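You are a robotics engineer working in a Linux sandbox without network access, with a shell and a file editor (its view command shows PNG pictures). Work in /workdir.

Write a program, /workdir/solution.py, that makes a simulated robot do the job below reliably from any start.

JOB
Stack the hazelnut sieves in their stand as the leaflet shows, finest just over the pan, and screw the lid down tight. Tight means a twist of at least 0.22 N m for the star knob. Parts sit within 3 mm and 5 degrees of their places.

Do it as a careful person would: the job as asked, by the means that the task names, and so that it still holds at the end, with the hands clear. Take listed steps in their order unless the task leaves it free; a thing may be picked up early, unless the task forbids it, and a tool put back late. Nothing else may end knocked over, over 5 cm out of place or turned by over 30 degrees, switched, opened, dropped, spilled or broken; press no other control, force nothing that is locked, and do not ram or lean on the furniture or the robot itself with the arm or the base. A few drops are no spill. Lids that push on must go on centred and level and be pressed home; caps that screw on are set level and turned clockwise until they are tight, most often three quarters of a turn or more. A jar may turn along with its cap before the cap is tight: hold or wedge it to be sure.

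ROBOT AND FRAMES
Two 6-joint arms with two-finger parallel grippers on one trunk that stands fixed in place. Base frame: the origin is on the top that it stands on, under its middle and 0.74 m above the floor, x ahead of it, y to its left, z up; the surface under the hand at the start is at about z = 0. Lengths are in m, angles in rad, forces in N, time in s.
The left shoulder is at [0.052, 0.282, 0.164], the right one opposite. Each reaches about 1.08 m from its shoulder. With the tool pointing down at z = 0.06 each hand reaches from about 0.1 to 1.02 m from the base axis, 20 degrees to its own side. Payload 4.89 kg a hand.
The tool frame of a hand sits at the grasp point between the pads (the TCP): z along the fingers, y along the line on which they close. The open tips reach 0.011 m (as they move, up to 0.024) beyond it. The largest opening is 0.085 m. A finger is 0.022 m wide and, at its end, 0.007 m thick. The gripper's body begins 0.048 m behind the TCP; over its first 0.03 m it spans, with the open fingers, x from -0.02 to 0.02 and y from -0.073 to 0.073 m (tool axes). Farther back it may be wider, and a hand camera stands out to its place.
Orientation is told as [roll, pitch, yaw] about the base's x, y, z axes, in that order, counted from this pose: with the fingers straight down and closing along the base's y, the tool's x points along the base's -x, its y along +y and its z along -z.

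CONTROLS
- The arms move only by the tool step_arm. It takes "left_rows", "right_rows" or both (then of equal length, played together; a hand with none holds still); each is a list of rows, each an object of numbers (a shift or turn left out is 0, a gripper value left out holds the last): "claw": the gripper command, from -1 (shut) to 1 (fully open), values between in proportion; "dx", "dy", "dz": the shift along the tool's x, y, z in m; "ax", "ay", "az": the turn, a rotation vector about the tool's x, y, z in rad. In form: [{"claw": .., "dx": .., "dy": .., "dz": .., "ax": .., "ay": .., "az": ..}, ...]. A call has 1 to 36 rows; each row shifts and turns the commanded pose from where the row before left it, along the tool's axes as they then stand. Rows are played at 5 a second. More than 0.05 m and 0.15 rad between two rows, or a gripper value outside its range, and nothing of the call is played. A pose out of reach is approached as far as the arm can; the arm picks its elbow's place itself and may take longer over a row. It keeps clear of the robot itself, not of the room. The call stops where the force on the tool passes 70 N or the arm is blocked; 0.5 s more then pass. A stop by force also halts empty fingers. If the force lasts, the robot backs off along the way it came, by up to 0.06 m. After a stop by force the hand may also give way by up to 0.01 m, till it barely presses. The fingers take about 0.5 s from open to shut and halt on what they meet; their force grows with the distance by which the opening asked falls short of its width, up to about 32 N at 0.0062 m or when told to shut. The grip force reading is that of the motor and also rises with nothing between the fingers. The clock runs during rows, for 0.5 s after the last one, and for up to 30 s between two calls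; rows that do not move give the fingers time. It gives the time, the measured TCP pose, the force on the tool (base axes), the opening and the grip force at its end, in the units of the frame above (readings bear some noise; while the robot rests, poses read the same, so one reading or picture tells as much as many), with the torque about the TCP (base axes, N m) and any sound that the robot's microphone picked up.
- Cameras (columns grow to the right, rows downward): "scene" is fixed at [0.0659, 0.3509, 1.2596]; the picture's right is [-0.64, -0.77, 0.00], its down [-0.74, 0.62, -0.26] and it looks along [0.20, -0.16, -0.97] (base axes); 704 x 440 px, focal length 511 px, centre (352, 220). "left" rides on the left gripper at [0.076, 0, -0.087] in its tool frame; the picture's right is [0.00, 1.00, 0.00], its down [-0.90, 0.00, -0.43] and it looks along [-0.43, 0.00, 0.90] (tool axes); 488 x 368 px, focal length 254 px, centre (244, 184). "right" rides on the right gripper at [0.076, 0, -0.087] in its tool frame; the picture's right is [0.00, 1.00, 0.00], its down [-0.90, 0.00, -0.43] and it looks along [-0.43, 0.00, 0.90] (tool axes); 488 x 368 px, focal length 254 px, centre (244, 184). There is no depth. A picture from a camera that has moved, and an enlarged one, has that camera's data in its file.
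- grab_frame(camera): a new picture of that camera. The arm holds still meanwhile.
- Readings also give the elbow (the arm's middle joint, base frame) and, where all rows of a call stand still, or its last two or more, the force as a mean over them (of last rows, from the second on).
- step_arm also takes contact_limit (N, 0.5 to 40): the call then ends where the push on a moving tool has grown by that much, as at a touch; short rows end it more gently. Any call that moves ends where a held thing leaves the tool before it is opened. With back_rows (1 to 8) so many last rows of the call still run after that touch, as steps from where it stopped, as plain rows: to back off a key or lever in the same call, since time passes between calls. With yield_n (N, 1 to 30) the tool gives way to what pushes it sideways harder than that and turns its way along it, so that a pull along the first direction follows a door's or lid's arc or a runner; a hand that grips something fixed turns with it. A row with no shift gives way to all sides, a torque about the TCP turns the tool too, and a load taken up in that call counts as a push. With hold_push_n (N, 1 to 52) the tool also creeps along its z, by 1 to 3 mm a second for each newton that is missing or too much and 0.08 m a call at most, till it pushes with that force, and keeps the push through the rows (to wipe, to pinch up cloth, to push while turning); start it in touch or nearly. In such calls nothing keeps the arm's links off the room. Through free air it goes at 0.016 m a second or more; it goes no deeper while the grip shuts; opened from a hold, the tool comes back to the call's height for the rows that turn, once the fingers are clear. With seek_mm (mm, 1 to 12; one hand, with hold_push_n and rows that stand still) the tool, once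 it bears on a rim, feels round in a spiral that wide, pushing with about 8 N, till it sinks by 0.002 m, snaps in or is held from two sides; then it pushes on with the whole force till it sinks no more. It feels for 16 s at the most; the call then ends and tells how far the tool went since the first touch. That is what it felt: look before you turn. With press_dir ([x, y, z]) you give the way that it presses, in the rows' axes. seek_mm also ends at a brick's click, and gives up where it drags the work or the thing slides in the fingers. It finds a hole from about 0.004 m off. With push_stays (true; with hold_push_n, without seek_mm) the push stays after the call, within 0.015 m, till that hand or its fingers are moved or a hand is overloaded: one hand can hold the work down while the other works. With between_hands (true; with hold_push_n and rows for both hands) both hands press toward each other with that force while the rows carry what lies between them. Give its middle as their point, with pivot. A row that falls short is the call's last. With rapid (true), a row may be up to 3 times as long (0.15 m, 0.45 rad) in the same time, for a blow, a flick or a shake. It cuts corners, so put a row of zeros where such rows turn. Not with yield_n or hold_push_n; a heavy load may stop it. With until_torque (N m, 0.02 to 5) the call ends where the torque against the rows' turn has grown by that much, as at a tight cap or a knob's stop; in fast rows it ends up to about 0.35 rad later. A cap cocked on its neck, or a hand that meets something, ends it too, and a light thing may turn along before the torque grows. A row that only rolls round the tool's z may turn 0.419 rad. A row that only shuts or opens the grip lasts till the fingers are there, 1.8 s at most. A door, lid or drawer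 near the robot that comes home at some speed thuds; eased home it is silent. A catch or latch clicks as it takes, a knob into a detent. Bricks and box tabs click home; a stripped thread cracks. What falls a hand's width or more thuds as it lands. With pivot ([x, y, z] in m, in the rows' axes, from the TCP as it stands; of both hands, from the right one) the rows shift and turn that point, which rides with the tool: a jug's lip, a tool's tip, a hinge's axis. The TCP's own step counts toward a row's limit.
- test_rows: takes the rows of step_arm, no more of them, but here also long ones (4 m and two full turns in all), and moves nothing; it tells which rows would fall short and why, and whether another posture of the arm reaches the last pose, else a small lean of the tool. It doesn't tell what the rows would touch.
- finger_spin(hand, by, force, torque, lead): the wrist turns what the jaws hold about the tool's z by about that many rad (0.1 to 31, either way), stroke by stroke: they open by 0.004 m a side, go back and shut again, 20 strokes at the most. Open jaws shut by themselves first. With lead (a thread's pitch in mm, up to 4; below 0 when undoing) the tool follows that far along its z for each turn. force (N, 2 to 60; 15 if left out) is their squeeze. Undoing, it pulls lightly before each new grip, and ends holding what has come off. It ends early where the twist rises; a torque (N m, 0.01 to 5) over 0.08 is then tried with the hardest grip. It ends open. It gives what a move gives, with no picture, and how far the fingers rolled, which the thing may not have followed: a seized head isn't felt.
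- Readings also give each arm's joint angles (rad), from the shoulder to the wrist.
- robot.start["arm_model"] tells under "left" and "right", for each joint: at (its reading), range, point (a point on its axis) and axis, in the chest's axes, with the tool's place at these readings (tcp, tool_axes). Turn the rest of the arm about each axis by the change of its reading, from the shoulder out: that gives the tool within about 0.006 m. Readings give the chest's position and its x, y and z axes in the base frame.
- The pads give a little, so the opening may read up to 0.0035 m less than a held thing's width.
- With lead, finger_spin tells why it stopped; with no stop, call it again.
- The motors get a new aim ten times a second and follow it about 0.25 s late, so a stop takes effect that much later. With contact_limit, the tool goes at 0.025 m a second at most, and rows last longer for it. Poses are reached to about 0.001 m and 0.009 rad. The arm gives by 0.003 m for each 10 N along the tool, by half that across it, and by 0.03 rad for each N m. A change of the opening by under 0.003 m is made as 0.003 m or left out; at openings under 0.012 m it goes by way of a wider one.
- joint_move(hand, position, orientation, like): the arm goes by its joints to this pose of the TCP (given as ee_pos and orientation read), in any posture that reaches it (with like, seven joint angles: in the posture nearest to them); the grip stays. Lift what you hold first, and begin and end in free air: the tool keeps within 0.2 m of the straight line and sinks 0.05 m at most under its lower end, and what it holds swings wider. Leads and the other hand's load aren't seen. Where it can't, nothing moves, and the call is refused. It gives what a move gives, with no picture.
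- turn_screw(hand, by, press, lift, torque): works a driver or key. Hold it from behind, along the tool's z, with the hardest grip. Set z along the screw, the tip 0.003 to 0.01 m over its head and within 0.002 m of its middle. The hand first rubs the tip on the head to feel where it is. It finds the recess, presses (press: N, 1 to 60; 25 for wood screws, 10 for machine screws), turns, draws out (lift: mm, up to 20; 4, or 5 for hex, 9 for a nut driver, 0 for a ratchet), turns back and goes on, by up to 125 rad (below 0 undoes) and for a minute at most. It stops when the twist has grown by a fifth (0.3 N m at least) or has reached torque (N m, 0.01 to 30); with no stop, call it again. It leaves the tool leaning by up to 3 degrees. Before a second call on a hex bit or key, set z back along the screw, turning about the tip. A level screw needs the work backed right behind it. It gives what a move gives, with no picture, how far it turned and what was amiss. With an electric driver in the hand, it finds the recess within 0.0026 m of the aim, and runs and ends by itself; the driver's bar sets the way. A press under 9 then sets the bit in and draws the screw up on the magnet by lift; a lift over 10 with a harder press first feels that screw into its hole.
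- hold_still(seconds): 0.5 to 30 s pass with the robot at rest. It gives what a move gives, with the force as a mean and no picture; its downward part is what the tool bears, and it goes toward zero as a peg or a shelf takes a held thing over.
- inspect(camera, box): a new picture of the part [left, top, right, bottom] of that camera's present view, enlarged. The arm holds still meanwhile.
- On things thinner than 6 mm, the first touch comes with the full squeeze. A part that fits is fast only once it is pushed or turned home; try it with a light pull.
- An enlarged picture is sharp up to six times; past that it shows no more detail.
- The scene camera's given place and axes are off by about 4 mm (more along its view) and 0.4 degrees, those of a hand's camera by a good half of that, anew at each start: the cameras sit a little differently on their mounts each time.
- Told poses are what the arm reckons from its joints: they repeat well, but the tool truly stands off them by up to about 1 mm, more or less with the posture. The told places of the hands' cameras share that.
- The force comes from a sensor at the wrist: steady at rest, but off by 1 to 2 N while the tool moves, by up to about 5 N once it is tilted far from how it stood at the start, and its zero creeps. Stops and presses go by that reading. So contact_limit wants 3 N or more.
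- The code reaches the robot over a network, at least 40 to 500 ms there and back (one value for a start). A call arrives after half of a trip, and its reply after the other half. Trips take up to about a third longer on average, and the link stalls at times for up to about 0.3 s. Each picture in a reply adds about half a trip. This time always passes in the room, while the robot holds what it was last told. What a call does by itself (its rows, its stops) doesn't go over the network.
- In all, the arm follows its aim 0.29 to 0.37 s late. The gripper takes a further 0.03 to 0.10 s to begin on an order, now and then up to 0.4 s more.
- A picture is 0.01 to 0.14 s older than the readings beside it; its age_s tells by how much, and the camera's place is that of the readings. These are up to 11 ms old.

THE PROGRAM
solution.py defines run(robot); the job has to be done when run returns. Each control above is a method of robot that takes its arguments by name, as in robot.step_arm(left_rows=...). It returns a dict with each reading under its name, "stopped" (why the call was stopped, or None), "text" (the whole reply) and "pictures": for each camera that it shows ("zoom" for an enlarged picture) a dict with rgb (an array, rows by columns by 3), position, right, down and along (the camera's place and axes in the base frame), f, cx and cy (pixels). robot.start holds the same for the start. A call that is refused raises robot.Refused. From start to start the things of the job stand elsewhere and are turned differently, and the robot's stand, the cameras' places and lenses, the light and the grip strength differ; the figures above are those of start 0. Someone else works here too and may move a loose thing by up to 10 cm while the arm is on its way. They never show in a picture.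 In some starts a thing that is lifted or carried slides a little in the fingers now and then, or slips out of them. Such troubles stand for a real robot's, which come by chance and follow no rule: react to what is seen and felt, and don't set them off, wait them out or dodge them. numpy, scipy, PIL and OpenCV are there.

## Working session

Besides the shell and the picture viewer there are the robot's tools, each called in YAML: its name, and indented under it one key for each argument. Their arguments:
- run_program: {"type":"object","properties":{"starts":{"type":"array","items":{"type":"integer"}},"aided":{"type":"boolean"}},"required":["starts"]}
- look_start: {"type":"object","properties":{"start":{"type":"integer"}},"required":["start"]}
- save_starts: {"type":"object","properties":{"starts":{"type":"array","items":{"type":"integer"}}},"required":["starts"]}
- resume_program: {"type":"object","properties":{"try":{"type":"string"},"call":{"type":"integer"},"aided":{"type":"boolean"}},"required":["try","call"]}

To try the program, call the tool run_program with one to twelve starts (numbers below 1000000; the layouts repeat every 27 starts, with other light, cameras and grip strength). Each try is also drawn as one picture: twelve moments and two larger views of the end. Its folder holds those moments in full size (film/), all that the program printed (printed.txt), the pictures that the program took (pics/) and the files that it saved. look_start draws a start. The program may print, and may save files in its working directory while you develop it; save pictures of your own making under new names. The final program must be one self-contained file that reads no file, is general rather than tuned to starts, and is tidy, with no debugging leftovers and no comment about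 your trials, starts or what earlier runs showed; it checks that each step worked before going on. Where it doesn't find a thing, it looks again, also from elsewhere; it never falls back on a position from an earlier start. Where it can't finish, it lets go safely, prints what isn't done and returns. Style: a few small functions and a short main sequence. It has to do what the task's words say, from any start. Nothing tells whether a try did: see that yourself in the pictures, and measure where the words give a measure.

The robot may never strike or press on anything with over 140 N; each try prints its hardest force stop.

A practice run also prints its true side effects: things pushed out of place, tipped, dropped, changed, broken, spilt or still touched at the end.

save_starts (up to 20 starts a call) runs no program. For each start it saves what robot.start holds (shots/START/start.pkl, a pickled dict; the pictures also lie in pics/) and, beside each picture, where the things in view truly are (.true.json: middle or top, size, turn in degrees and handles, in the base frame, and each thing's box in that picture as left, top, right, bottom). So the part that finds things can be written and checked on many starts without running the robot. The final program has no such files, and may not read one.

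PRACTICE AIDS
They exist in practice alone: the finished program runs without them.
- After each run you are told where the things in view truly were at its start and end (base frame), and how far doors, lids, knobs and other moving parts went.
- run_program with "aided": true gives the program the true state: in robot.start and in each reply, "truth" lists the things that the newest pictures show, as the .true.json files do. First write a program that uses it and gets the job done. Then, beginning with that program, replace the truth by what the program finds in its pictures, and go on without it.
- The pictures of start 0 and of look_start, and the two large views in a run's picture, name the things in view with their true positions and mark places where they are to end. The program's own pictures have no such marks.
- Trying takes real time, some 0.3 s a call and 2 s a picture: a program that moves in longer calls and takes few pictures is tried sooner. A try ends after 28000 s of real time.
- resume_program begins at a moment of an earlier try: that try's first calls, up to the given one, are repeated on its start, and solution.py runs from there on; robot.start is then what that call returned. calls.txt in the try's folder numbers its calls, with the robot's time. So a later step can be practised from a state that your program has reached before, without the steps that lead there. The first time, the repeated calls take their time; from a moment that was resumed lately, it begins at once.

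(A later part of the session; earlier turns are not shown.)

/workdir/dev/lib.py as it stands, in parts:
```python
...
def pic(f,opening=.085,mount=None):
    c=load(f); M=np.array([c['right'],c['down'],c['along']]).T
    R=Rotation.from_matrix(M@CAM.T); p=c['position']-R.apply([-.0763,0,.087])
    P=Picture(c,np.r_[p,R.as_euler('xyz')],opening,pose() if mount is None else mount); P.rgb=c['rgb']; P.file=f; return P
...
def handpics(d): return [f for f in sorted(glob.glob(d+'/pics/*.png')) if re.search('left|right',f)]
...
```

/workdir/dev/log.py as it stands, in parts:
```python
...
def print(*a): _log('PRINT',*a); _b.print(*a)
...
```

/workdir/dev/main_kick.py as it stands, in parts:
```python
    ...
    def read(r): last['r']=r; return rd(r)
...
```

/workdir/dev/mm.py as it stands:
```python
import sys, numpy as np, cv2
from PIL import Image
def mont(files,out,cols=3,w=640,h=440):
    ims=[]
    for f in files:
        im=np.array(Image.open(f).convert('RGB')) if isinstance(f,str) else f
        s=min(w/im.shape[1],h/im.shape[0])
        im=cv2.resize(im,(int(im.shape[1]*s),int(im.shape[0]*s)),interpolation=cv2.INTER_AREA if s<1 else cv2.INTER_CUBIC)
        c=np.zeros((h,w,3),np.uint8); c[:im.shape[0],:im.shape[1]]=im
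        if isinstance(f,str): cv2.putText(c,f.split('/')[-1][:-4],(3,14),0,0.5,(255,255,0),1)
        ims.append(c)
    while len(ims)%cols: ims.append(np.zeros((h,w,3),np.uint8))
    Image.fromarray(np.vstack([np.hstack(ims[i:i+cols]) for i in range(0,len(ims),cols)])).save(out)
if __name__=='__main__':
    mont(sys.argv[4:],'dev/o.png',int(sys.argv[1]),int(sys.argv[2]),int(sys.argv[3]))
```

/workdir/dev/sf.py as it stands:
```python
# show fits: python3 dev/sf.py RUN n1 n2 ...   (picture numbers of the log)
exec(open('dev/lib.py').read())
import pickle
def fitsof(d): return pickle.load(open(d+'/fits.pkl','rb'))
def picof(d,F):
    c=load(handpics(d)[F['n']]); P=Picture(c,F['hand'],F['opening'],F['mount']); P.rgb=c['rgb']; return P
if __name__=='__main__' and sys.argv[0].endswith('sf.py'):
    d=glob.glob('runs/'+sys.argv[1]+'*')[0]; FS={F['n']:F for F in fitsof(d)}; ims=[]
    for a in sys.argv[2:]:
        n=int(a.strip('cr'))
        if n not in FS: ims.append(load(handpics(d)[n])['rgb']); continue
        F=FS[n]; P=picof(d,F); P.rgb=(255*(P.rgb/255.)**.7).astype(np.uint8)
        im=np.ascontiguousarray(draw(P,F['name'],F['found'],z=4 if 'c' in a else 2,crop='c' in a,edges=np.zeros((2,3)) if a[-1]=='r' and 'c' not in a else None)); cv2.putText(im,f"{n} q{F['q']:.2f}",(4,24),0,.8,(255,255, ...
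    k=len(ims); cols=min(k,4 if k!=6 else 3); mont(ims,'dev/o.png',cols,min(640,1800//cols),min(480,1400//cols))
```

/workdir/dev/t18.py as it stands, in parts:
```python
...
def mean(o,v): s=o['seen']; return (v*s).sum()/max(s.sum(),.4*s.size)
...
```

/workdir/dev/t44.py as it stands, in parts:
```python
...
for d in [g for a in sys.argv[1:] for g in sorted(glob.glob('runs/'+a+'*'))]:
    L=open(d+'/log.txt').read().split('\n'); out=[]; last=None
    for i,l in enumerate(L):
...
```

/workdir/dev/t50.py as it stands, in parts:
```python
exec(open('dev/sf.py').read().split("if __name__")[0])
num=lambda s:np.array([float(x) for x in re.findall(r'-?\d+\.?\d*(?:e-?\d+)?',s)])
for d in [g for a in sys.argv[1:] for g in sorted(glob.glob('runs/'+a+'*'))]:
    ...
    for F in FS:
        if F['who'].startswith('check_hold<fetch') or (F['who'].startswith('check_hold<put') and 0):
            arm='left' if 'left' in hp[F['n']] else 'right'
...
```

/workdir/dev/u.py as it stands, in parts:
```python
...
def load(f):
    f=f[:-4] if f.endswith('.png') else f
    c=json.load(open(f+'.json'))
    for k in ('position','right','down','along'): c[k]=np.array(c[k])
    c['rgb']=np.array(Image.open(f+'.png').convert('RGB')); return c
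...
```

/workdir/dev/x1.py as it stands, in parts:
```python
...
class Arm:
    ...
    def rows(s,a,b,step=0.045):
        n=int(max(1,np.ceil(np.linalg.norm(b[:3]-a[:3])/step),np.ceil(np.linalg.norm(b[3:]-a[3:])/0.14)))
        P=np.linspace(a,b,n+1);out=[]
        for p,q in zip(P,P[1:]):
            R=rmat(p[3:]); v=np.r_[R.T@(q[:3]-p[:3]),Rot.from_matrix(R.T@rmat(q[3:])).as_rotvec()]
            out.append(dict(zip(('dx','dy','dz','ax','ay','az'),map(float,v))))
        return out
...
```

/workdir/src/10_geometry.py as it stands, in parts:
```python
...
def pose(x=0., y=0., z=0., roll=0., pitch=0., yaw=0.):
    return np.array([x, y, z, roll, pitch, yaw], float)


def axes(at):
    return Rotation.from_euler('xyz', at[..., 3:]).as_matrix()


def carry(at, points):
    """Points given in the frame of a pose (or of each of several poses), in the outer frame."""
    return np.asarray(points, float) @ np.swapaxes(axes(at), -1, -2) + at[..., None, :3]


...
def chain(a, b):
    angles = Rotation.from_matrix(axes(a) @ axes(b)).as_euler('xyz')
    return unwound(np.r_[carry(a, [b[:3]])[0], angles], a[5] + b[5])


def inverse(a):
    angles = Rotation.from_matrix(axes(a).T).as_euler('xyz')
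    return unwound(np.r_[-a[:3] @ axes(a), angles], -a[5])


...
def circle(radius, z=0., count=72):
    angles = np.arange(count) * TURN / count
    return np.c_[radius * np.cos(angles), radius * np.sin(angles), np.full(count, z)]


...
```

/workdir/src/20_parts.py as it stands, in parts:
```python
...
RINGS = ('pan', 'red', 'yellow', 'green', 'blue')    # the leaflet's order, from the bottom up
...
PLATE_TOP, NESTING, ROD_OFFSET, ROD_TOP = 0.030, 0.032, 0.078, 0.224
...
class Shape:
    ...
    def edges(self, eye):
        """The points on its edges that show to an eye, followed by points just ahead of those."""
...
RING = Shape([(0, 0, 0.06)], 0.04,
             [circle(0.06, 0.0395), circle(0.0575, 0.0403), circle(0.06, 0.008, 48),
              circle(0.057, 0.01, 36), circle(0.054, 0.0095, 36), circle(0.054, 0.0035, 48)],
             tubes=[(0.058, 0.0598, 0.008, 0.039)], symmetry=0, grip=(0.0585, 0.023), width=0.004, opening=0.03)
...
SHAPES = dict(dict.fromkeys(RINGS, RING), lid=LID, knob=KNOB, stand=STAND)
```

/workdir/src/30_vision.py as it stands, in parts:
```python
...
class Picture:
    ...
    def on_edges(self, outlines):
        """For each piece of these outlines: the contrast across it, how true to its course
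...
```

```bash
cd /workdir && cat dev/lib.py; cat runs/046_start200/pics/$(ls runs/046_start200/pics | grep json | sed -n 30p); cat > dev/t51.py <<'EOF'
exec(open('dev/sf.py').read().split("if __name__")[0])
for d in [g for a in sys.argv[1:] for g in sorted(glob.glob('runs/'+a+'*'))]:
    FS=fitsof(d); hp=handpics(d); R={'left':[],'right':[]}
    for F in FS:
        if F['who'].startswith('check_hold'):
            arm='left' if 'left' in hp[F['n']] else 'right'
            c=json.load(open(hp[F['n']].replace('.png','')+'.json'))
            A=axes(F['hand']); p=(np.array(c['position'])-F['hand'][:3])@A; M=A.T@np.array([c['right'],c['down'],c['along']]).T
            R[arm].append((p,M,F))
    for a,v in R.items():
        ps=np.array([x[0] for x in v]); M0=Rotation.from_matrix([x[1] for x in v]).mean(); rs=np.array([(Rotation.from_matrix(x[1])*M0.inv()).as_rotvec() for x in v])
        print(d[5:],a,np.round(ps.mean(0)*1000,2),'sd mm',np.round(ps.std(0)*1000,2),'max',np.round(abs(ps-ps.mean(0)).max(0)*1000,2),'rot sd mrad',np.round(rs.std(0)*1000,2),'max',np.round(abs(rs).max(0)*1000,2))
EOF
python3 dev/t51.py 046_start20
```

```text
import glob,json,re,sys,time,os,numpy as np,cv2
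sys.path.insert(0,'dev');from u import load,save
from mm import mont
for f in ('00_head','10_geometry','20_parts','30_vision'): exec(open(f'src/{f}.py').read())
LAY=json.load(open('dev/layouts.json'))
np.set_printoptions(precision=4,suppress=True,linewidth=170)
CAM=np.array([[0,1,0],[.9035,0,.4286],[.4286,0,-.9035]]).T
def pic(f,opening=.085,mount=None):
    c=load(f); M=np.array([c['right'],c['down'],c['along']]).T
    R=Rotation.from_matrix(M@CAM.T); p=c['position']-R.apply([-.0763,0,.087])
    P=Picture(c,np.r_[p,R.as_euler('xyz')],opening,pose() if mount is None else mount); P.rgb=c['rgb']; P.file=f; return P
def startof(f): return int(re.search(r'(?:start|shots/)(\d+)',f).group(1))
def truth(s,name):
    k={'pan':'sieve pan','lid':'sieve lid','knob':'star knob'}.get(name,name+' sieve')
    return [t for t in LAY[str(s%27)] if t['name']==k]
def handpics(d): return [f for f in sorted(glob.glob(d+'/pics/*.png')) if re.search('left|right',f)]
def draw(P,name,at,z=2,crop=False,edges=None):
    im=cv2.resize(P.rgb,None,fx=z,fy=z,interpolation=cv2.INTER_CUBIC); e=SHAPES[name].edges(carry(inverse(at),[P.place])[0]) if edges is None else edges; e=e[:len(e)//2]
    uv=(P.pixels(carry(at,e))+.5)*z-.5
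    for u,v in uv.clip(-1e4,1e4): cv2.circle(im,(int(u*16),int(v*16)),14,(255,0,255),-1,cv2.LINE_AA,4)
    if crop:
        a=np.maximum(uv.min(0)-12*z,0).astype(int);b=(uv.max(0)+12*z).astype(int);im=im[a[1]:b[1],a[0]:b[0]]
    return im
def handof(P):
    R=Rotation.from_matrix(P.axes@CAM.T); return np.r_[P.place-R.apply([-.0763,0,.087]),R.as_euler('xyz')]
{"position": [0.3049, -0.088, 0.1838], "right": [-0.9649, 0.2625, -0.0045], "down": [0.2358, 0.8738, 0.4254], "along": [0.1156, 0.4095, -0.905], "f": 254.1, "cx": 244.0, "cy": 184.0, "age_s": 0.02}046_start200 left [-75.65  -0.28  86.83] sd mm [0.63 0.74 0.2 ] max [1.07 1.51 0.49] rot sd mrad [0.81 0.74 0.4 ] max [2.25 1.34 0.72]
046_start200 right [-75.34  -0.5   86.72] sd mm [0.4  0.3  0.17] max [0.84 0.63 0.39] rot sd mrad [0.77 0.89 0.55] max [2.34 2.23 1.62]
046_start201 left [-75.09  -0.47  86.89] sd mm [0.44 0.55 0.23] max [0.75 1.4  0.49] rot sd mrad [0.85 0.84 0.47] max [2.   1.52 0.79]
046_start201 right [-75.7   -0.68  86.81] sd mm [0.31 0.14 0.22] max [0.52 0.43 0.49] rot sd mrad [0.78 0.57 0.62] max [1.45 1.37 1.33]
046_start202 left [-75.68   0.75  86.87] sd mm [0.61 0.29 0.2 ] max [1.02 0.63 0.45] rot sd mrad [1.07 0.84 0.66] max [3.39 1.69 1.52]
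046_start202 right [-75.74   0.31  86.59] sd mm [0.31 0.38 0.25] max [0.57 0.75 0.54] rot sd mrad [1.08 0.92 1.23] max [1.99 1.47 4.86]
046_start203 left [-75.3    0.65  86.93] sd mm [0.7  0.5  0.26] max [1.21 1.03 0.59] rot sd mrad [0.86 0.66 0.67] max [1.8  1.72 1.66]
046_start203 right [-75.05   0.25  86.77] sd mm [0.35 0.45 0.3 ] max [0.76 0.81 0.78] rot sd mrad [0.86 1.17 0.68] max [1.63 2.43 1.21]
046_start204 left [-75.54  -0.73  86.85] sd mm [0.44 0.25 0.13] max [0.76 0.63 0.2 ] rot sd mrad [0.89 0.73 0.67] max [1.89 1.45 1.12]
046_start204 right [-75.74  -0.46  86.74] sd mm [0.42 0.41 0.18] max [0.78 0.9  0.37] rot sd mrad [1.18 0.89 0.53] max [2.74 1.84 1.01]
046_start205 left [-77.24  -0.04  86.51] sd mm [0.26 0.46 0.23] max [0.46 0.84 0.7 ] rot sd mrad [0.62 1.05 0.73] max [1.47 1.7  1.09]
046_start205 right [-76.01   0.32  86.78] sd mm [0.24 0.34 0.18] max [0.57 0.81 0.37] rot sd mrad [0.92 0.62 0.62] max [1.65 1.23 1.49]
046_start206 left [-75.91   0.99  86.92] sd mm [0.47 0.17 0.21] max [0.71 0.3  0.47] rot sd mrad [0.67 0.5  0.62] max [1.22 0.79 1.44]
046_start206 right [-75.32   0.51  86.72] sd mm [0.39 0.23 0.27] max [0.8  0.63 0.68] rot sd mrad [0.67 0.55 0.65] max [1.67 1.22 1.44]
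046_start207 left [-75.31   0.6   86.84] sd mm [0.41 0.54 0.17] max [0.67 1.05 0.31] rot sd mrad [0.57 0.73 0.53] max [1.41 1.87 1.55]
046_start207 right [-75.08  -0.02  86.82] sd mm [0.21 0.34 0.18] max [0.45 0.7  0.53] rot sd mrad [0.64 0.8  0.78] max [1.72 1.5  1.37]
046_start208 left [-76.06   0.78  86.95] sd mm [0.6  0.34 0.23] max [1.36 0.6  0.5 ] rot sd mrad [0.94 1.18 0.51] max [2.13 2.83 0.88]
046_start208 right [-75.64   0.54  86.75] sd mm [0.42 0.17 0.16] max [0.88 0.32 0.37] rot sd mrad [0.74 1.09 0.53] max [1.55 2.58 1.2 ]
046_start209 left [-75.32   0.65  86.9 ] sd mm [0.55 0.3  0.18] max [1.2  0.65 0.33] rot sd mrad [1.07 1.62 0.66] max [2.34 2.89 1.64]
046_start209 right [-75.52   0.29  86.76] sd mm [0.47 0.29 0.2 ] max [1.09 0.71 0.51] rot sd mrad [1.41 1.39 0.66] max [2.79 3.18 1.26]
```

```bash
cd /workdir && cat > dev/t52.py <<'EOF'
exec(open('dev/sf.py').read().split("if __name__")[0])
np.set_printoptions(precision=2)
for d in [g for a in sys.argv[1:] for g in sorted(glob.glob('runs/'+a+'*'))]:
    FS=fitsof(d); hp=handpics(d); seen=set()
    for F in FS:
        if F['n'] in seen: continue
        seen.add(F['n'])
        arm='left' if 'left' in hp[F['n']] else 'right'
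        c=json.load(open(hp[F['n']].replace('.png','')+'.json'))
        A=axes(F['hand']); e=np.array(c['position'])-F['hand'][:3]-A@[-.076,0,.087]
        if arm=='left': print(F['n'],'%-22s %-6s'%(F['who'],F['name']),'hand',F['hand'][[0,1,2,5]],'base',e*1000,'hand',e@A*1000, c['age_s'])
EOF
python3 dev/t52.py 046_start200
```

```text
2 note_fixtures<search   stand  hand [0.5  0.27 0.5  0.  ] base [ 1.02 -1.07 -0.37] hand [ 1.08 -1.05  0.22] 0.045
6 measure_stand<measure_stand stand  hand [ 0.36 -0.03  0.3  -0.  ] base [ 1.16 -0.67 -0.07] hand [ 1.16 -0.66 -0.07] 0.015
7 measure_stand<measure_stand stand  hand [ 0.32 -0.03  0.13  1.57] base [ 0.64 -0.47 -0.15] hand [-0.47 -0.64 -0.15] 0.025
8 measure_stand<measure_stand stand  hand [ 0.32 -0.03  0.13 -1.57] base [ 0.61 -1.   -0.2 ] hand [ 1.    0.61 -0.2 ] 0.027
9 measure_stand<measure_stand stand  hand [ 0.4  -0.03  0.3  -2.7 ] base [ 0.26 -0.91 -0.  ] hand [ 0.15  0.93 -0.  ] 0.043
30 identify<identify      yellow hand [0.36 0.41 0.11 1.31] base [ 0.88 -0.77 -0.1 ] hand [-0.52 -1.06 -0.1 ] 0.023
31 take<fetch             yellow hand [0.36 0.44 0.04 1.56] base [ 0.79 -0.58 -0.55] hand [-0.57 -0.79 -0.56] 0.041
32 check_hold<take        yellow hand [0.36 0.44 0.04 1.56] base [ 0.79 -0.68 -0.65] hand [-0.67 -0.79 -0.66] 0.016
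33 check_hold<fetch       yellow hand [0.36 0.44 0.11 1.57] base [ 0.22 -0.58 -0.25] hand [-0.57 -0.22 -0.25] 0.037
34 check_hold<put         yellow hand [ 0.44 -0.02  0.3   1.82] base [ 0.7  -0.56 -0.22] hand [-0.72 -0.54 -0.22] 0.047
35 check_hold<put         yellow hand [ 0.44 -0.02  0.16  1.83] base [ 0.13 -0.54 -0.05] hand [-0.55  0.01 -0.05] 0.015
36 check_hold<put         yellow hand [ 0.44 -0.02  0.13  1.83] base [ 0.46 -0.32  0.05] hand [-0.42 -0.36  0.05] 0.032
37 near_seat<do_step      yellow hand [ 0.44 -0.01  0.2   1.83] base [ 0.7  -0.78 -0.  ] hand [-0.94 -0.47 -0.  ] 0.022
54 identify<identify      lid    hand [0.48 0.17 0.11 0.26] base [ 0.56 -0.32  0.05] hand [ 0.46 -0.45  0.05] 0.027
55 take<fetch             lid    hand [0.48 0.17 0.04 0.3 ] base [ 0.99 -0.88 -0.2 ] hand [ 0.68 -1.14 -0.2 ] 0.019
56 check_hold<take        lid    hand [0.48 0.17 0.04 0.3 ] base [ 0.99 -0.98 -0.3 ] hand [ 0.65 -1.23 -0.3 ] 0.027
57 check_hold<fetch       lid    hand [0.48 0.17 0.11 0.3 ] base [ 1.09 -0.68  0.  ] hand [ 0.84 -0.98  0.  ] 0.032
58 check_hold<put         lid    hand [ 0.38 -0.03  0.27  0.  ] base [ 0.77 -0.79  0.05] hand [ 0.77 -0.79  0.05] 0.042
59 check_hold<put         lid    hand [ 0.38 -0.03  0.24  0.  ] base [ 0.77 -0.89  0.05] hand [ 0.77 -0.89  0.05] 0.038
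60 check_hold<put         lid    hand [ 0.38 -0.03  0.27  0.  ] base [ 0.97 -0.89 -0.45] hand [ 0.97 -0.89 -0.45] 0.033
61 check_hold<put         lid    hand [ 0.38 -0.03  0.24  0.  ] base [ 0.97 -0.79 -0.35] hand [ 0.97 -0.79 -0.35] 0.039
62 near_seat<take_stock   lid    hand [ 0.38 -0.03  0.32 -3.15] base [ 0.24 -0.53  0.03] hand [-0.24  0.52  0.03] 0.018
63 near_seat<take_stock   blue   hand [ 0.42  0.01  0.31 -0.8 ] base [ 0.8  -1.31 -0.25] hand [ 1.5  -0.34 -0.25] 0.018
68 identify<identify      lid    hand [ 0.46  0.23  0.11 -0.  ] base [ 0.76 -0.83 -0.48] hand [ 0.77 -0.82 -0.48] 0.024
73 identify<identify      lid    hand [0.5  0.32 0.11 0.53] base [ 0.85 -0.53 -0.2 ] hand [ 0.47 -0.89 -0.2 ] 0.028
74 take<fetch             lid    hand [0.5  0.32 0.04 0.52] base [ 0.46 -0.3  -0.05] hand [ 0.25 -0.48 -0.05] 0.017
75 check_hold<take        lid    hand [0.5  0.32 0.04 0.52] base [ 0.67 -0.34  0.1 ] hand [ 0.41 -0.62  0.1 ] 0.025
76 check_hold<fetch       lid    hand [0.5  0.32 0.11 0.52] base [ 0.62 -0.62 -0.25] hand [ 0.23 -0.84 -0.25] 0.019
77 check_hold<put         lid    hand [ 0.38 -0.03  0.27 -2.62] base [ 0.56 -1.1  -0.33] hand [ 0.07  1.23 -0.33] 0.02
78 check_hold<put         lid    hand [ 0.38 -0.03  0.24 -2.62] base [ 0.24 -0.78 -0.07] hand [ 0.19  0.8  -0.06] 0.023
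79 check_hold<put         lid    hand [ 0.38 -0.03  0.27 -2.62] base [ 0.56 -0.84 -0.43] hand [-0.08  1.01 -0.43] 0.03
80 check_hold<put         lid    hand [ 0.38 -0.03  0.24 -2.62] base [ 0.36 -1.07 -0.03] hand [ 0.23  1.11 -0.03] 0.032
87 identify<identify      lid    hand [ 0.47  0.23  0.11 -1.05] base [ 0.78 -1.21 -0.13] hand [ 1.44  0.07 -0.12] 0.023
88 take<fetch             lid    hand [ 0.47  0.23  0.04 -1.05] base [ 0.65 -0.97 -0.15] hand [ 1.17  0.08 -0.15] 0.032
89 check_hold<take        lid    hand [ 0.47  0.23  0.04 -1.05] base [ 0.65 -0.97 -0.15] hand [ 1.17  0.08 -0.15] 0.04
90 check_hold<fetch       lid    hand [ 0.47  0.23  0.11 -1.05] base [ 0.95 -1.07 -0.15] hand [ 1.41  0.29 -0.15] 0.031
91 check_hold<put         lid    hand [ 0.38 -0.03  0.27  0.01] base [ 0.87 -0.81 -0.05] hand [ 0.87 -0.81 -0.04] 0.044
92 check_hold<put         lid    hand [ 0.38 -0.03  0.23 -0.  ] base [ 0.73 -0.63 -0.02] hand [ 0.74 -0.63 -0.02] 0.025
93 near_seat<do_step      lid    hand [ 0.38 -0.03  0.3   0.01] base [ 1.15 -0.85 -0.4 ] hand [ 1.15 -0.85 -0.4 ] 0.031
```

```bash
cd /workdir && cat > dev/t53.py <<'EOF'
exec(open('dev/sf.py').read().split("if __name__")[0])
num=lambda s:np.array([float(x) for x in re.findall(r'-?\d+\.?\d*(?:e-?\d+)?',s)])
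np.set_printoptions(precision=1)
ORD=RINGS+('lid',); rows=[]
for d in [g for a in sys.argv[1:] for g in sorted(glob.glob('runs/'+a+'*'))]:
    L=open(d+'/log.txt').read().split('\n'); st={l.split()[2]:num(l.split(']')[1])[:2] for l in L if ' calib ' in l}
    FS=fitsof(d); hp=handpics(d); top={}; prev=None
    for i,F in enumerate(FS):
        name=F['name']; arm='left' if 'left' in hp[F['n']] else 'right'
        if name not in ORD: continue
        k=ORD.index(name); z=PLATE_TOP+k*NESTING
        if F['who'].startswith('near_seat<do_step') and F['q']>.6: top[k]=(F['found'][:2]-st[arm],arm,F['hand'][5]); rows[-1]['after']=top[k][0]*1000
        if F['who'].startswith('check_hold<put') and F['found'][2]-z<.015:
            G=FS[i-1]; pred=chain(F['hand'],chain(inverse(G['hand']),G['found']))
            rows.append(dict(run=d[5:],name=name,arm=arm,yaw=F['hand'][5],h=(F['found'][2]-z)*1000,at=(F['found'][:2]-st[arm])*1000,pred=(pred[:2]-st[arm])*1000,sup=top[k-1][0]*1000 if k else np.zeros(2),suparm=top[k-1][1] if k else '',supyaw=top[k-1][2] if k else 0,tilt=(F['found'][3:5]*1000)))
for r in rows:
    if r['name']!='pan': print(r['run'],'%-6s %-5s %5.2f'%(r['name'],r['arm'],r['yaw']),'h %4.1f'%r['h'],'at',r['at'],'pred',r['pred'],'sup',r['sup'],r['suparm'],'%.2f'%r['supyaw'],'| %.1f %.1f'%(np.hypot(*r['at']),np.hypot(*(r['at']-r['sup']))),'after',r.get('after'),'HIGH' if r['h']>2.5 else '')
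EOF
python3 dev/t53.py 046
```

```text
046_start200 red    right  1.31 h  0.1 at [-0.2 -0.2] pred [0.4 0.1] sup [ 0.1 -0. ] right 1.30 | 0.3 0.4 after [-0.  -0.7] 
046_start200 yellow left   1.83 h -1.7 at [ 0.1 -0.3] pred [-0.2 -0.6] sup [-0.  -0.7] right 1.31 | 0.3 0.4 after [ 1.1 -0.3] 
046_start200 green  right  1.57 h -0.5 at [-0.2  0.2] pred [0.1 0.5] sup [ 1.1 -0.3] left 1.83 | 0.2 1.3 after [ 0. -0.] 
046_start200 blue   right  0.78 h -1.2 at [ 0.6 -0.7] pred [ 0.5 -0.1] sup [ 0. -0.] right 1.57 | 0.9 0.9 after [ 0.6 -1.1] 
046_start200 lid    left   0.00 h  7.4 at [0.6 0.1] pred [ 0.4 -0. ] sup [ 0.6 -1.1] right 0.78 | 0.6 1.2 after None HIGH
046_start200 lid    left   0.00 h  7.5 at [-0.1  0.3] pred [-0.1  0.2] sup [ 0.6 -1.1] right 0.78 | 0.3 1.5 after None HIGH
046_start200 lid    left  -2.62 h  7.6 at [-0.5  0.4] pred [-0.3  0.3] sup [ 0.6 -1.1] right 0.78 | 0.6 1.8 after None HIGH
046_start200 lid    left  -2.62 h  7.8 at [0.2 0.9] pred [-0.4  0.5] sup [ 0.6 -1.1] right 0.78 | 1.0 2.0 after None HIGH
046_start200 lid    left  -0.00 h  0.1 at [-0.4  0.7] pred [-0.   0.6] sup [ 0.6 -1.1] right 0.78 | 0.8 2.0 after [0.3 0.7] 
046_start201 red    right  1.31 h  1.1 at [-0.6  0.1] pred [-0.1  0.1] sup [0.3 0.1] right 1.30 | 0.6 0.9 after [ 0.1 -0.1] 
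046_start201 yellow left  -1.32 h -0.5 at [0.2 0.1] pred [-0.3 -0.1] sup [ 0.1 -0.1] right 1.31 | 0.2 0.2 after [ 0.3 -0. ] 
046_start201 green  left  -1.57 h -0.7 at [ 0.2 -0. ] pred [0.  0.1] sup [ 0.3 -0. ] left -1.32 | 0.2 0.1 after [ 0.4 -0. ] 
046_start201 blue   left  -0.79 h -0.9 at [ 0.8 -0.3] pred [ 0.4 -0.1] sup [ 0.4 -0. ] left -1.57 | 0.9 0.5 after [ 0.4 -0.1] 
046_start201 lid    left  -0.00 h -0.7 at [-0.1 -0.2] pred [-0. -0.] sup [ 0.4 -0.1] left -0.79 | 0.3 0.6 after [ 0.  -0.1] 
046_start202 red    right  1.57 h  6.1 at [ 1.3 -1.2] pred [ 0.6 -1.1] sup [0.3 0.7] right 1.31 | 1.8 2.2 after None HIGH
046_start202 red    right  1.56 h -1.8 at [-1.5  0.9] pred [-0.6  0.6] sup [0.3 0.7] right 1.31 | 1.7 1.8 after [-0.2  0.2] 
046_start202 yellow left  -1.31 h -0.7 at [-0.4 -0.9] pred [-0.6 -1. ] sup [-0.2  0.2] right 1.56 | 1.0 1.1 after [-0.2 -1.2] 
046_start202 green  left  -1.57 h  6.6 at [1.4 0. ] pred [ 0.4 -0. ] sup [-0.2 -1.2] left -1.31 | 1.4 2.1 after None HIGH
046_start202 green  left  -1.57 h  6.0 at [0.5 0.2] pred [0.4 0.2] sup [-0.2 -1.2] left -1.31 | 0.6 1.6 after None HIGH
046_start202 green  left  -1.05 h  0.1 at [0.3 0.5] pred [0.1 0.1] sup [-0.2 -1.2] left -1.31 | 0.6 1.8 after [0.7 0.2] 
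046_start202 blue   left  -1.04 h -0.1 at [ 0.6 -0.3] pred [ 0.6 -0.3] sup [0.7 0.2] left -1.05 | 0.7 0.5 after [ 1.  -0.2] 
046_start202 lid    left   0.01 h -0.4 at [ 0.9 -0.2] pred [ 0.5 -0.4] sup [ 1.  -0.2] left -1.04 | 0.9 0.1 after [0.4 0. ] 
046_start203 red    right  1.30 h -0.3 at [-0.2  0. ] pred [-0.2  0.4] sup [-0.   0.6] right 1.30 | 0.2 0.6 after [-0.6  0.1] 
046_start203 yellow left  -1.84 h -0.1 at [-0.5 -0.2] pred [-0.4 -0.4] sup [-0.6  0.1] right 1.30 | 0.5 0.4 after [-0.9  0.2] 
046_start203 green  right  1.56 h  0.2 at [-0.  -0.1] pred [0.5 0.6] sup [-0.9  0.2] left -1.84 | 0.1 0.9 after [0.2 0.1] 
046_start203 blue   left  -1.04 h  0.1 at [ 0.7 -0.3] pred [ 0.2 -0.3] sup [0.2 0.1] right 1.56 | 0.8 0.7 after [ 0.8 -0.2] 
046_start203 lid    left  -0.00 h  0.3 at [-0.4 -0.2] pred [-0.3 -0.1] sup [ 0.8 -0.2] left -1.04 | 0.4 1.2 after [-0.3  0.3] 
046_start204 red    right  1.31 h -0.4 at [-0.5 -0.1] pred [-0.2  0.2] sup [ 0.2 -0.3] right -1.84 | 0.5 0.7 after [-0. -0.] 
046_start204 yellow left  -1.31 h -0.1 at [-0.9  0.4] pred [-0.3  0.3] sup [-0. -0.] right 1.31 | 0.9 0.9 after [-0.7  0.4] 
046_start204 green  right  1.56 h -0.4 at [-0.5  0.2] pred [-0.   0.6] sup [-0.7  0.4] left -1.31 | 0.5 0.3 after [-0.2  0.2] 
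046_start204 blue   left  -0.79 h -0.0 at [ 0.2 -0.3] pred [ 0.4 -0.3] sup [-0.2  0.2] right 1.56 | 0.4 0.7 after [ 0.  -0.4] 
046_start204 lid    left  -0.00 h -0.3 at [-0.1 -0.5] pred [-0.1 -0.4] sup [ 0.  -0.4] left -0.79 | 0.5 0.1 after [-0.1 -0.7] 
046_start205 red    right  1.31 h -0.9 at [0.9 0.3] pred [-0.   0.5] sup [ 0. -0.] right 1.31 | 1.0 1.0 after [ 0.3 -0.1] 
046_start205 yellow left  -1.57 h -0.6 at [-1.3 -0.3] pred [ 0.6 -0. ] sup [ 0.3 -0.1] right 1.31 | 1.3 1.6 after [-1.6 -0.1] 
046_start205 green  right  1.58 h -1.1 at [-0.3  0.6] pred [-0.4  0.1] sup [-1.6 -0.1] left -1.57 | 0.6 1.4 after [-0.5  0.6] 
046_start205 blue   left  -0.78 h -0.8 at [-0.5  0.2] pred [-0.5  0.4] sup [-0.5  0.6] right 1.58 | 0.6 0.4 after [-0.4  0.3] 
046_start205 lid    left   0.01 h -0.3 at [ 0.7 -0.1] pred [ 0.4 -0.5] sup [-0.4  0.3] left -0.78 | 0.7 1.2 after [0.5 0.1] 
046_start206 red    right  1.56 h  4.2 at [ 1.  -0.3] pred [ 0.1 -0.2] sup [0.1 0.2] right 1.31 | 1.0 1.0 after None HIGH
046_start206 red    right  1.56 h -1.8 at [-0.4  0.2] pred [ 0.3 -0.2] sup [0.1 0.2] right 1.31 | 0.4 0.5 after [ 0.2 -0.1] 
046_start206 yellow left  -1.04 h  0.1 at [0.2 0.1] pred [0.1 0.3] sup [ 0.2 -0.1] right 1.56 | 0.2 0.2 after [0.  0.2] 
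046_start206 green  right  1.30 h  1.1 at [-0.2 -0.1] pred [-0.2  0.2] sup [0.  0.2] left -1.04 | 0.2 0.4 after [-0.  -0.1] 
046_start206 blue   left  -0.79 h -1.5 at [-0.  -0.5] pred [ 0.  -0.2] sup [-0.  -0.1] right 1.30 | 0.5 0.3 after [0.3 0.2] 
046_start206 lid    left  -0.00 h -0.4 at [0.4 0.4] pred [-0.1  0.5] sup [0.3 0.2] left -0.79 | 0.6 0.2 after [0.4 0.2] 
046_start207 red    right  1.56 h  3.7 at [ 0.1 -0.2] pred [-0.8  0.2] sup [0.6 0. ] right 1.31 | 0.2 0.5 after None HIGH
046_start207 red    right  1.57 h  4.0 at [0.2 0.5] pred [0.3 0.1] sup [0.6 0. ] right 1.31 | 0.6 0.6 after None HIGH
046_start207 red    right  1.31 h -0.8 at [0.7 1. ] pred [0.6 0.8] sup [0.6 0. ] right 1.31 | 1.2 1.0 after [0.5 0.7] 
046_start207 yellow left  -1.31 h -0.3 at [ 0.4 -0.3] pred [ 0.4 -0.5] sup [0.5 0.7] right 1.31 | 0.5 1.0 after [ 0.3 -0.1] 
046_start207 green  left  -1.57 h  1.7 at [ 0.6 -0.1] pred [ 0.1 -0.4] sup [ 0.3 -0.1] left -1.31 | 0.6 0.3 after [ 1.4 -0. ] 
046_start207 blue   left  -1.31 h  1.6 at [-1.6  0.2] pred [-0.3 -0.1] sup [ 1.4 -0. ] left -1.57 | 1.6 3.0 after [ 0.  -0.1] 
046_start207 lid    left  -0.01 h -0.1 at [-0.1  0.6] pred [-0.3  0.4] sup [ 0.  -0.1] left -1.31 | 0.6 0.7 after [0.1 0.6] 
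046_start208 red    right  1.31 h -0.7 at [0.2 0.6] pred [0.3 0.8] sup [-0.3 -0.2] right 1.31 | 0.6 0.9 after [-0.3  0.2] 
046_start208 yellow left  -1.31 h -0.5 at [0.5 0.3] pred [0.7 0.3] sup [-0.3  0.2] right 1.31 | 0.5 0.8 after [0.6 0.1] 
046_start208 green  right  1.04 h -1.1 at [0.7 0.2] pred [0.5 0.2] sup [0.6 0.1] left -1.31 | 0.8 0.2 after [ 0.5 -0. ] 
046_start208 blue   left  -0.79 h -0.9 at [ 0.4 -0.2] pred [ 0.7 -0. ] sup [ 0.5 -0. ] right 1.04 | 0.5 0.2 after [0.7 0.3] 
046_start208 lid    left  -0.01 h -0.2 at [ 0.2 -0.4] pred [-0.4 -0.3] sup [0.7 0.3] left -0.79 | 0.5 0.9 after [ 0.  -0.2] 
046_start209 red    right -1.05 h -0.2 at [0.1 0.1] pred [0.1 0.2] sup [0. 0.] right -1.05 | 0.2 0.1 after [-0.2  0.2] 
046_start209 yellow left  -1.29 h -0.6 at [-0.4  0.3] pred [0.1 0.3] sup [-0.2  0.2] right -1.05 | 0.5 0.2 after [-0.   0.2] 
046_start209 green  right  1.57 h -0.4 at [-0.   0.3] pred [0.1 0.1] sup [-0.   0.2] left -1.29 | 0.3 0.1 after [-0.2  0.1] 
046_start209 blue   left  -0.78 h -0.5 at [0.8 0.9] pred [0.6 0.7] sup [-0.2  0.1] right 1.57 | 1.2 1.3 after [0.8 0.8] 
046_start209 lid    left   0.00 h -0.2 at [ 0.4 -0.4] pred [ 0.2 -0.1] sup [0.8 0.8] left -0.78 | 0.6 1.2 after [ 0.  -0.2] 
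046_start210 red    right  1.31 h -0.5 at [-0.   0.4] pred [-0.2  0.3] sup [ 1. -0.] right 1.31 | 0.4 1.1 after [-0.4  0. ] 
046_start210 yellow left  -1.57 h  0.4 at [-0.4 -0.2] pred [-0.3 -0. ] sup [-0.4  0. ] right 1.31 | 0.4 0.3 after [-0.5  0.1] 
046_start210 green  left  -1.58 h  1.0 at [ 0.2 -0.8] pred [ 0.2 -0.6] sup [-0.5  0.1] left -1.57 | 0.8 1.1 after [-0.1 -0.7] 
046_start210 blue   left  -0.78 h  0.9 at [ 0.5 -0.1] pred [ 0.7 -0.3] sup [-0.1 -0.7] left -1.58 | 0.5 0.8 after [ 0.4 -0.4] 
046_start210 lid    left   0.00 h  0.5 at [0.1 0.1] pred [ 0.3 -0.2] sup [ 0.4 -0.4] left -0.79 | 0.1 0.5 after [ 0.6 -0.2] 
046_start211 red    right -1.05 h -1.3 at [ 0.5 -0.6] pred [-0.1 -0.2] sup [0.  0.4] right 1.31 | 0.8 1.1 after [-0.1 -0.4] 
046_start211 yellow left  -1.31 h  4.8 at [ 0.9 -0.3] pred [0.8 0.2] sup [-0.1 -0.4] right -1.05 | 0.9 1.0 after None HIGH
046_start211 yellow left  -1.32 h -0.0 at [-0.1 -0.5] pred [ 0.3 -0.5] sup [-0.1 -0.4] right -1.05 | 0.5 0.1 after [ 0.  -0.4] 
046_start211 green  left  -1.58 h -0.6 at [0.7 0.2] pred [0.4 0.3] sup [ 0.  -0.4] left -1.32 | 0.7 0.9 after [0.7 0.1] 
046_start211 blue   left  -1.05 h -1.1 at [ 0.3 -0.6] pred [-0.2 -0.5] sup [0.7 0.1] left -1.58 | 0.7 0.8 after [-0.  -0.8] 
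046_start211 lid    left  -0.00 h -0.2 at [-0.1 -0.1] pred [-0.2  0. ] sup [-0.  -0.8] left -1.05 | 0.1 0.7 after [-0.3  0.1] 
```

```bash
cd /workdir && grep -n "near_seat" runs/046_start200/log.txt runs/046_start202/log.txt runs/046_start207/log.txt | cut -c1-200; python3 dev/sf.py 046_start200 53c 59c 63c 78c 82c 92c
```

```text
runs/046_start200/log.txt:19: 120.7   fit#21 near_seat<do_step pan q 0.92 [ 0.3808 -0.0314  0.0292 -0.0004 -0.0002 -0.0053] d [ 0.1  0.  -0.8 -0.4 -0.2  0. ] op 0.0300
runs/046_start200/log.txt:34: 153.4   fit#29 near_seat<do_step red q 0.86 [ 0.3807 -0.0321  0.0611 -0.0004  0.     -0.0053] d [-0.1 -0.7 -0.9 -0.4  0.   0. ] op 0.0300
runs/046_start200/log.txt:49: 189.3   fit#37 near_seat<do_step yellow q 0.91 [ 0.3814 -0.0314  0.0931 -0.008  -0.0004  0.001 ] d [ 1.1 -0.3 -0.9 -8.  -0.4 -0. ] op 0.0300
runs/046_start200/log.txt:64: 226.6   fit#45 near_seat<do_step green q 0.87 [ 0.3807 -0.0314  0.1256 -0.0001 -0.0002 -0.0053] d [-0.   0.  -0.4 -0.1 -0.2 -0. ] op 0.0300
runs/046_start200/log.txt:79: 259.7   fit#53 near_seat<do_step blue q 0.90 [ 0.3813 -0.0325  0.1567 -0.0074 -0.0002 -0.0053] d [ 0.6 -1.  -1.3 -7.4 -0.2  0. ] op 0.0300
runs/046_start200/log.txt:103: 322.5   fit#62 near_seat<take_stock lid q 0.50 [ 0.3807 -0.033   0.1875 -0.0011 -0.     -0.026 ] d [  0.5  -1.9  -2.5  -1.1  -0.  -27. ] op 0.0505
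runs/046_start200/log.txt:104: 322.5   fit#62 near_seat<take_stock lid q 0.48 [ 0.3808 -0.0331  0.1876 -0.0053  0.0001 -0.025 ] d [  0.5  -2.   -9.4  -5.3   0.1 -26. ] op 0.0505
runs/046_start200/log.txt:106: 330.6   fit#63 near_seat<take_stock blue q 0.98 [ 0.3803 -0.0343  0.1576  0.0007 -0.0008  0.001 ] d [ 0.  -3.2 -0.4  0.7 -0.8  0. ] op 0.0295
runs/046_start200/log.txt:140: 448.2   fit#81 near_seat<take_stock lid q 0.46 [ 0.3817 -0.0335  0.1874  0.0008  0.0001 -0.0205] d [  0.9  -2.1  -2.6   0.8   0.1 -15.2] op 0.0505
runs/046_start200/log.txt:141: 448.2   fit#81 near_seat<take_stock lid q 0.48 [ 0.3792 -0.0349  0.1845 -0.0002 -0.0551 -0.0332] d [ -1.5  -3.5 -12.5  -0.2 -55.1 -28. ] op 0.0505
runs/046_start200/log.txt:143: 455.6   fit#82 near_seat<take_stock blue q 0.91 [ 0.3815 -0.0333  0.1575 -0.0047 -0.0002 -0.0053] d [ 0.8 -1.9 -0.5 -4.7 -0.2  0. ] op 0.0305
runs/046_start200/log.txt:158: 502.6   fit#93 near_seat<do_step lid q 0.84 [ 0.3806 -0.0304  0.1896  0.0011  0.0003  0.0006] d [ 0.4  0.7 -0.4  1.1  0.3 -0.4] op 0.0505
runs/046_start200/log.txt:173: 535.9   fit#100 near_seat<do_step knob q 0.88 [ 0.3812  0.0467  0.2136 -0.0022 -0.0005 -0.1794] d [   0.     0.1    0.1   -2.2   -0.5 -174.1] op 0.0555
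runs/046_start200/log.txt:188: 567.1   fit#107 near_seat<do_step knob q 0.81 [ 0.3807 -0.1089  0.2135 -0.0006  0.0012 -0.5167] d [   0.4    0.6   -0.    -0.6    1.2 -511.4] op 0.0555
runs/046_start202/log.txt:21: 133.5   fit#21 near_seat<do_step pan q 0.89 [ 0.3299  0.0211  0.0291 -0.0002 -0.     -0.0003] d [ 0.3  0.7 -0.9 -0.2 -0.   0. ] op 0.0300
runs/046_start202/log.txt:40: 182.0   fit#31 near_seat<do_step red q 0.92 [ 0.3294  0.0206  0.0618 -0.0092 -0.0002 -0.0003] d [-0.2  0.2 -0.2 -9.2 -0.2  0. ] op 0.0300
runs/046_start202/log.txt:55: 225.4   fit#39 near_seat<do_step yellow q 0.91 [ 0.3295  0.0193  0.0928 -0.0001 -0.      0.0006] d [-0.2 -1.2 -1.2 -0.1 -0.  -0. ] op 0.0300
runs/046_start202/log.txt:80: 297.5   fit#49 near_seat<take_stock green q 0.41 [ 0.3297  0.0207  0.126   0.     -0.0009  0.0006] d [ 0.   0.2  0.   0.  -0.9  0. ] op 0.0300
runs/046_start202/log.txt:81: 297.5   fit#49 near_seat<take_stock green q 0.46 [ 0.3261  0.0219  0.1325 -0.0002  0.0015  0.0006] d [-3.6  1.3 -0.5 -0.2  1.5  0. ] op 0.0300
runs/046_start202/log.txt:83: 301.7   fit#50 near_seat<take_stock yellow q 0.86 [ 0.3296  0.0197  0.0929 -0.0002  0.0003  0.0006] d [-0.1 -0.8 -1.1 -0.2  0.3  0. ] op 0.0300
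runs/046_start202/log.txt:99: 360.4   fit#62 near_seat<do_step green q 0.87 [0.3304 0.0207 0.1256 0.     0.0007 0.0006] d [ 0.7  0.2 -0.4  0.   0.7  0. ] op 0.0300
runs/046_start202/log.txt:114: 398.2   fit#70 near_seat<do_step blue q 0.91 [ 0.3307  0.0203  0.1575 -0.0003 -0.0001  0.0006] d [ 1.  -0.2 -0.5 -0.3 -0.1 -0. ] op 0.0300
runs/046_start202/log.txt:128: 432.5   fit#77 near_seat<do_step lid q 0.82 [ 0.3301  0.0205  0.1899 -0.0002 -0.0005  0.004 ] d [ 0.4  0.  -0.1 -0.2 -0.5  3.4] op 0.0504
runs/046_start202/log.txt:143: 472.9   fit#84 near_seat<do_step knob q 0.83 [ 0.3301  0.0985  0.2136  0.0001  0.0007 -0.1742] d [   0.4    0.     0.1    0.1    0.7 -173.8] op 0.0552
runs/046_start202/log.txt:158: 512.4   fit#91 near_seat<do_step knob q 0.68 [ 0.33   -0.0573  0.2135  0.0002 -0.     -0.415 ] d [   0.4    0.2   -0.     0.2   -0.  -414.6] op 0.0556
runs/046_start207/log.txt:19: 118.6   fit#21 near_seat<do_step pan q 0.84 [ 0.3302  0.0202  0.0293 -0.0003  0.0003 -0.0012] d [ 0.5  0.  -0.7 -0.3  0.3  0. ] op 0.0301
runs/046_start207/log.txt:45: 191.5   fit#31 near_seat<take_stock red q 0.36 [ 0.3288  0.0206  0.063   0.0196 -0.0001 -0.0012] d [-0.8  0.4  1.  19.6 -0.1  0. ] op 0.0301
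runs/046_start207/log.txt:46: 191.5   fit#31 near_seat<take_stock red q 0.53 [ 0.3201  0.0162  0.055  -0.04    0.0213 -0.0012] d [ -9.5  -4.  -14.  -40.   21.3   0. ] op 0.0301
runs/046_start207/log.txt:48: 195.8   fit#32 near_seat<take_stock pan q 0.83 [ 0.3304  0.02    0.0293 -0.0007  0.0092 -0.0012] d [ 0.8 -0.2 -0.7 -0.7  9.2 -0. ] op 0.0301
runs/046_start207/log.txt:71: 280.6   fit#49 near_seat<do_step red q 0.88 [ 0.3301  0.0209  0.061  -0.0029  0.0001 -0.0012] d [ 0.4  0.6 -1.  -2.9  0.1  0. ] op 0.0301
runs/046_start207/log.txt:86: 318.6   fit#57 near_seat<do_step yellow q 0.84 [ 0.3306  0.0193  0.0935 -0.0002 -0.0001 -0.001 ] d [ 0.3 -0.  -0.5 -0.2 -0.1  0. ] op 0.0301
runs/046_start207/log.txt:101: 352.8   fit#65 near_seat<do_step green q 0.87 [ 0.3317  0.0194  0.1253  0.0072 -0.0019 -0.001 ] d [ 1.4  0.  -0.7  7.2 -1.9  0. ] op 0.0301
runs/046_start207/log.txt:116: 385.0   fit#73 near_seat<do_step blue q 0.96 [ 0.3303  0.0193  0.1575 -0.     -0.0007 -0.001 ] d [ 0.  -0.1 -0.5 -0.  -0.7 -0. ] op 0.0301
runs/046_start207/log.txt:130: 416.9   fit#80 near_seat<do_step lid q 0.78 [ 0.3304  0.02    0.1897 -0.0004  0.0008  0.0029] d [ 0.1  0.6 -0.3 -0.4  0.8  3.9] op 0.0509
runs/046_start207/log.txt:149: 460.5   fit#87 near_seat<take_stock knob q 0.80 [ 0.3304  0.0973  0.2136  0.0007  0.0004 -0.2951] d [   0.    -0.1    0.1    0.7    0.4 -294.1] op 0.0557
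runs/046_start207/log.txt:165: 509.2   fit#98 near_seat<do_step knob q 0.90 [ 0.3304 -0.0575  0.2135 -0.0014  0.0005 -0.4705] d [   0.8    0.3    0.    -1.4    0.5 -469.2] op 0.0557
```

View /workdir/dev/o.png

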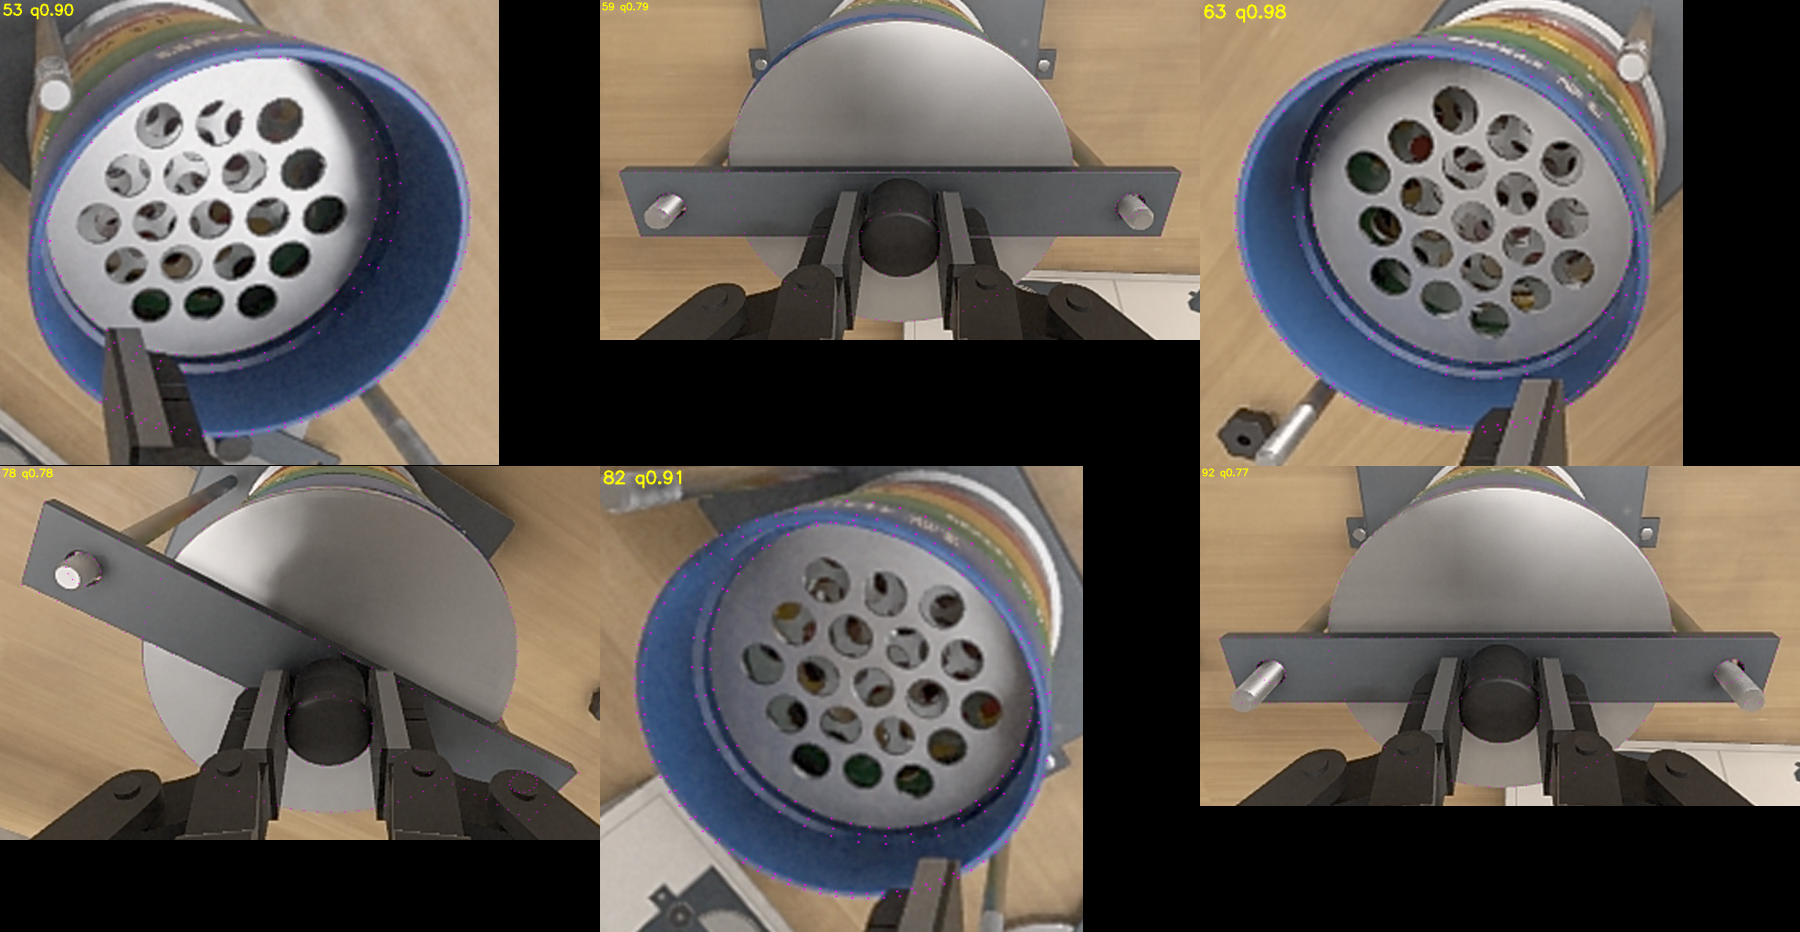

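```bash
cd /workdir && cat > dev/t54.py <<'EOF'
exec(open('dev/sf.py').read().split("if __name__")[0])
num=lambda s:np.array([float(x) for x in re.findall(r'-?\d+\.?\d*(?:e-?\d+)?',s)])
np.set_printoptions(precision=1)
def score(P,name,at):
    sh=SHAPES[name].edges(carry(inverse(at),[P.place])[0]); c,t,s=P.on_edges(carry(at,sh)[None]); st=s*c*t**2; return (st/(st+.05)).mean()
ims=[]
d=glob.glob('runs/'+sys.argv[1]+'*')[0]
for F in fitsof(d):
    if F['who'].startswith('near_seat') and F['q']>.72 and F['name'] in RINGS:
        P=picof(d,F); g=F['guess']; sh=RING.edges(carry(inverse(g),[P.place])[0])
        xs=np.arange(-20,21)*.0002; best=None
        for dz in np.arange(-4,4)*.0005:
            ps=np.array([g+pose(x,y,dz) for x in xs for y in xs]); c,t,s=P.on_edges(carry(ps,sh)); st=s*c*t**2; sc=(st/(st+.05)).mean(1).reshape(41,41)
            if best is None or sc.max()>best[0].max(): best=(sc,dz)
        sc,dz=best; i,j=np.unravel_index(sc.argmax(),sc.shape)
        print(F['n'],F['name'],'fit',(F['found']-g)[:5]*1000,'%.3f'%score(P,F['name'],F['found']),'grid',np.array([xs[i],xs[j],dz])*1000,'%.3f'%sc.max())
        im=cv2.applyColorMap(cv2.resize(np.clip((sc-sc.max()+.15)/.15*255,0,255).astype(np.uint8),(410,410),interpolation=0),cv2.COLORMAP_JET)[...,::-1].copy(); cv2.circle(im,(205,205),3,(255,255,255),-1); cv2.putText(im,str(F['n']),(4,24),0,.8,(255,255,0),2); ims.append(im)
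mont(ims,'dev/o.png',4,410,410)
EOF
python3 dev/t54.py 046_start200
```

```text
21 pan fit [ 0.1  0.  -0.8 -0.4 -0.2] 0.573 grid [ 0.2  0.  -1. ] 0.573
29 red fit [-0.1 -0.7 -0.9 -0.4  0. ] 0.550 grid [ 0.  -0.6 -1. ] 0.549
37 yellow fit [ 1.1 -0.3 -0.9 -8.  -0.4] 0.608 grid [ 1.2 -0.4 -1. ] 0.599
45 green fit [-0.   0.  -0.4 -0.1 -0.2] 0.527 grid [ 0.   0.  -0.5] 0.527
53 blue fit [ 0.6 -1.  -1.3 -7.4 -0.2] 0.589 grid [ 0.6 -0.8 -1.5] 0.583
63 blue fit [ 0.  -3.2 -0.4  0.7 -0.8] 0.634 grid [ 0.  -3.4 -1. ] 0.636
82 blue fit [ 0.8 -1.9 -0.5 -4.7 -0.2] 0.628 grid [ 1.  -1.8 -1. ] 0.627
```

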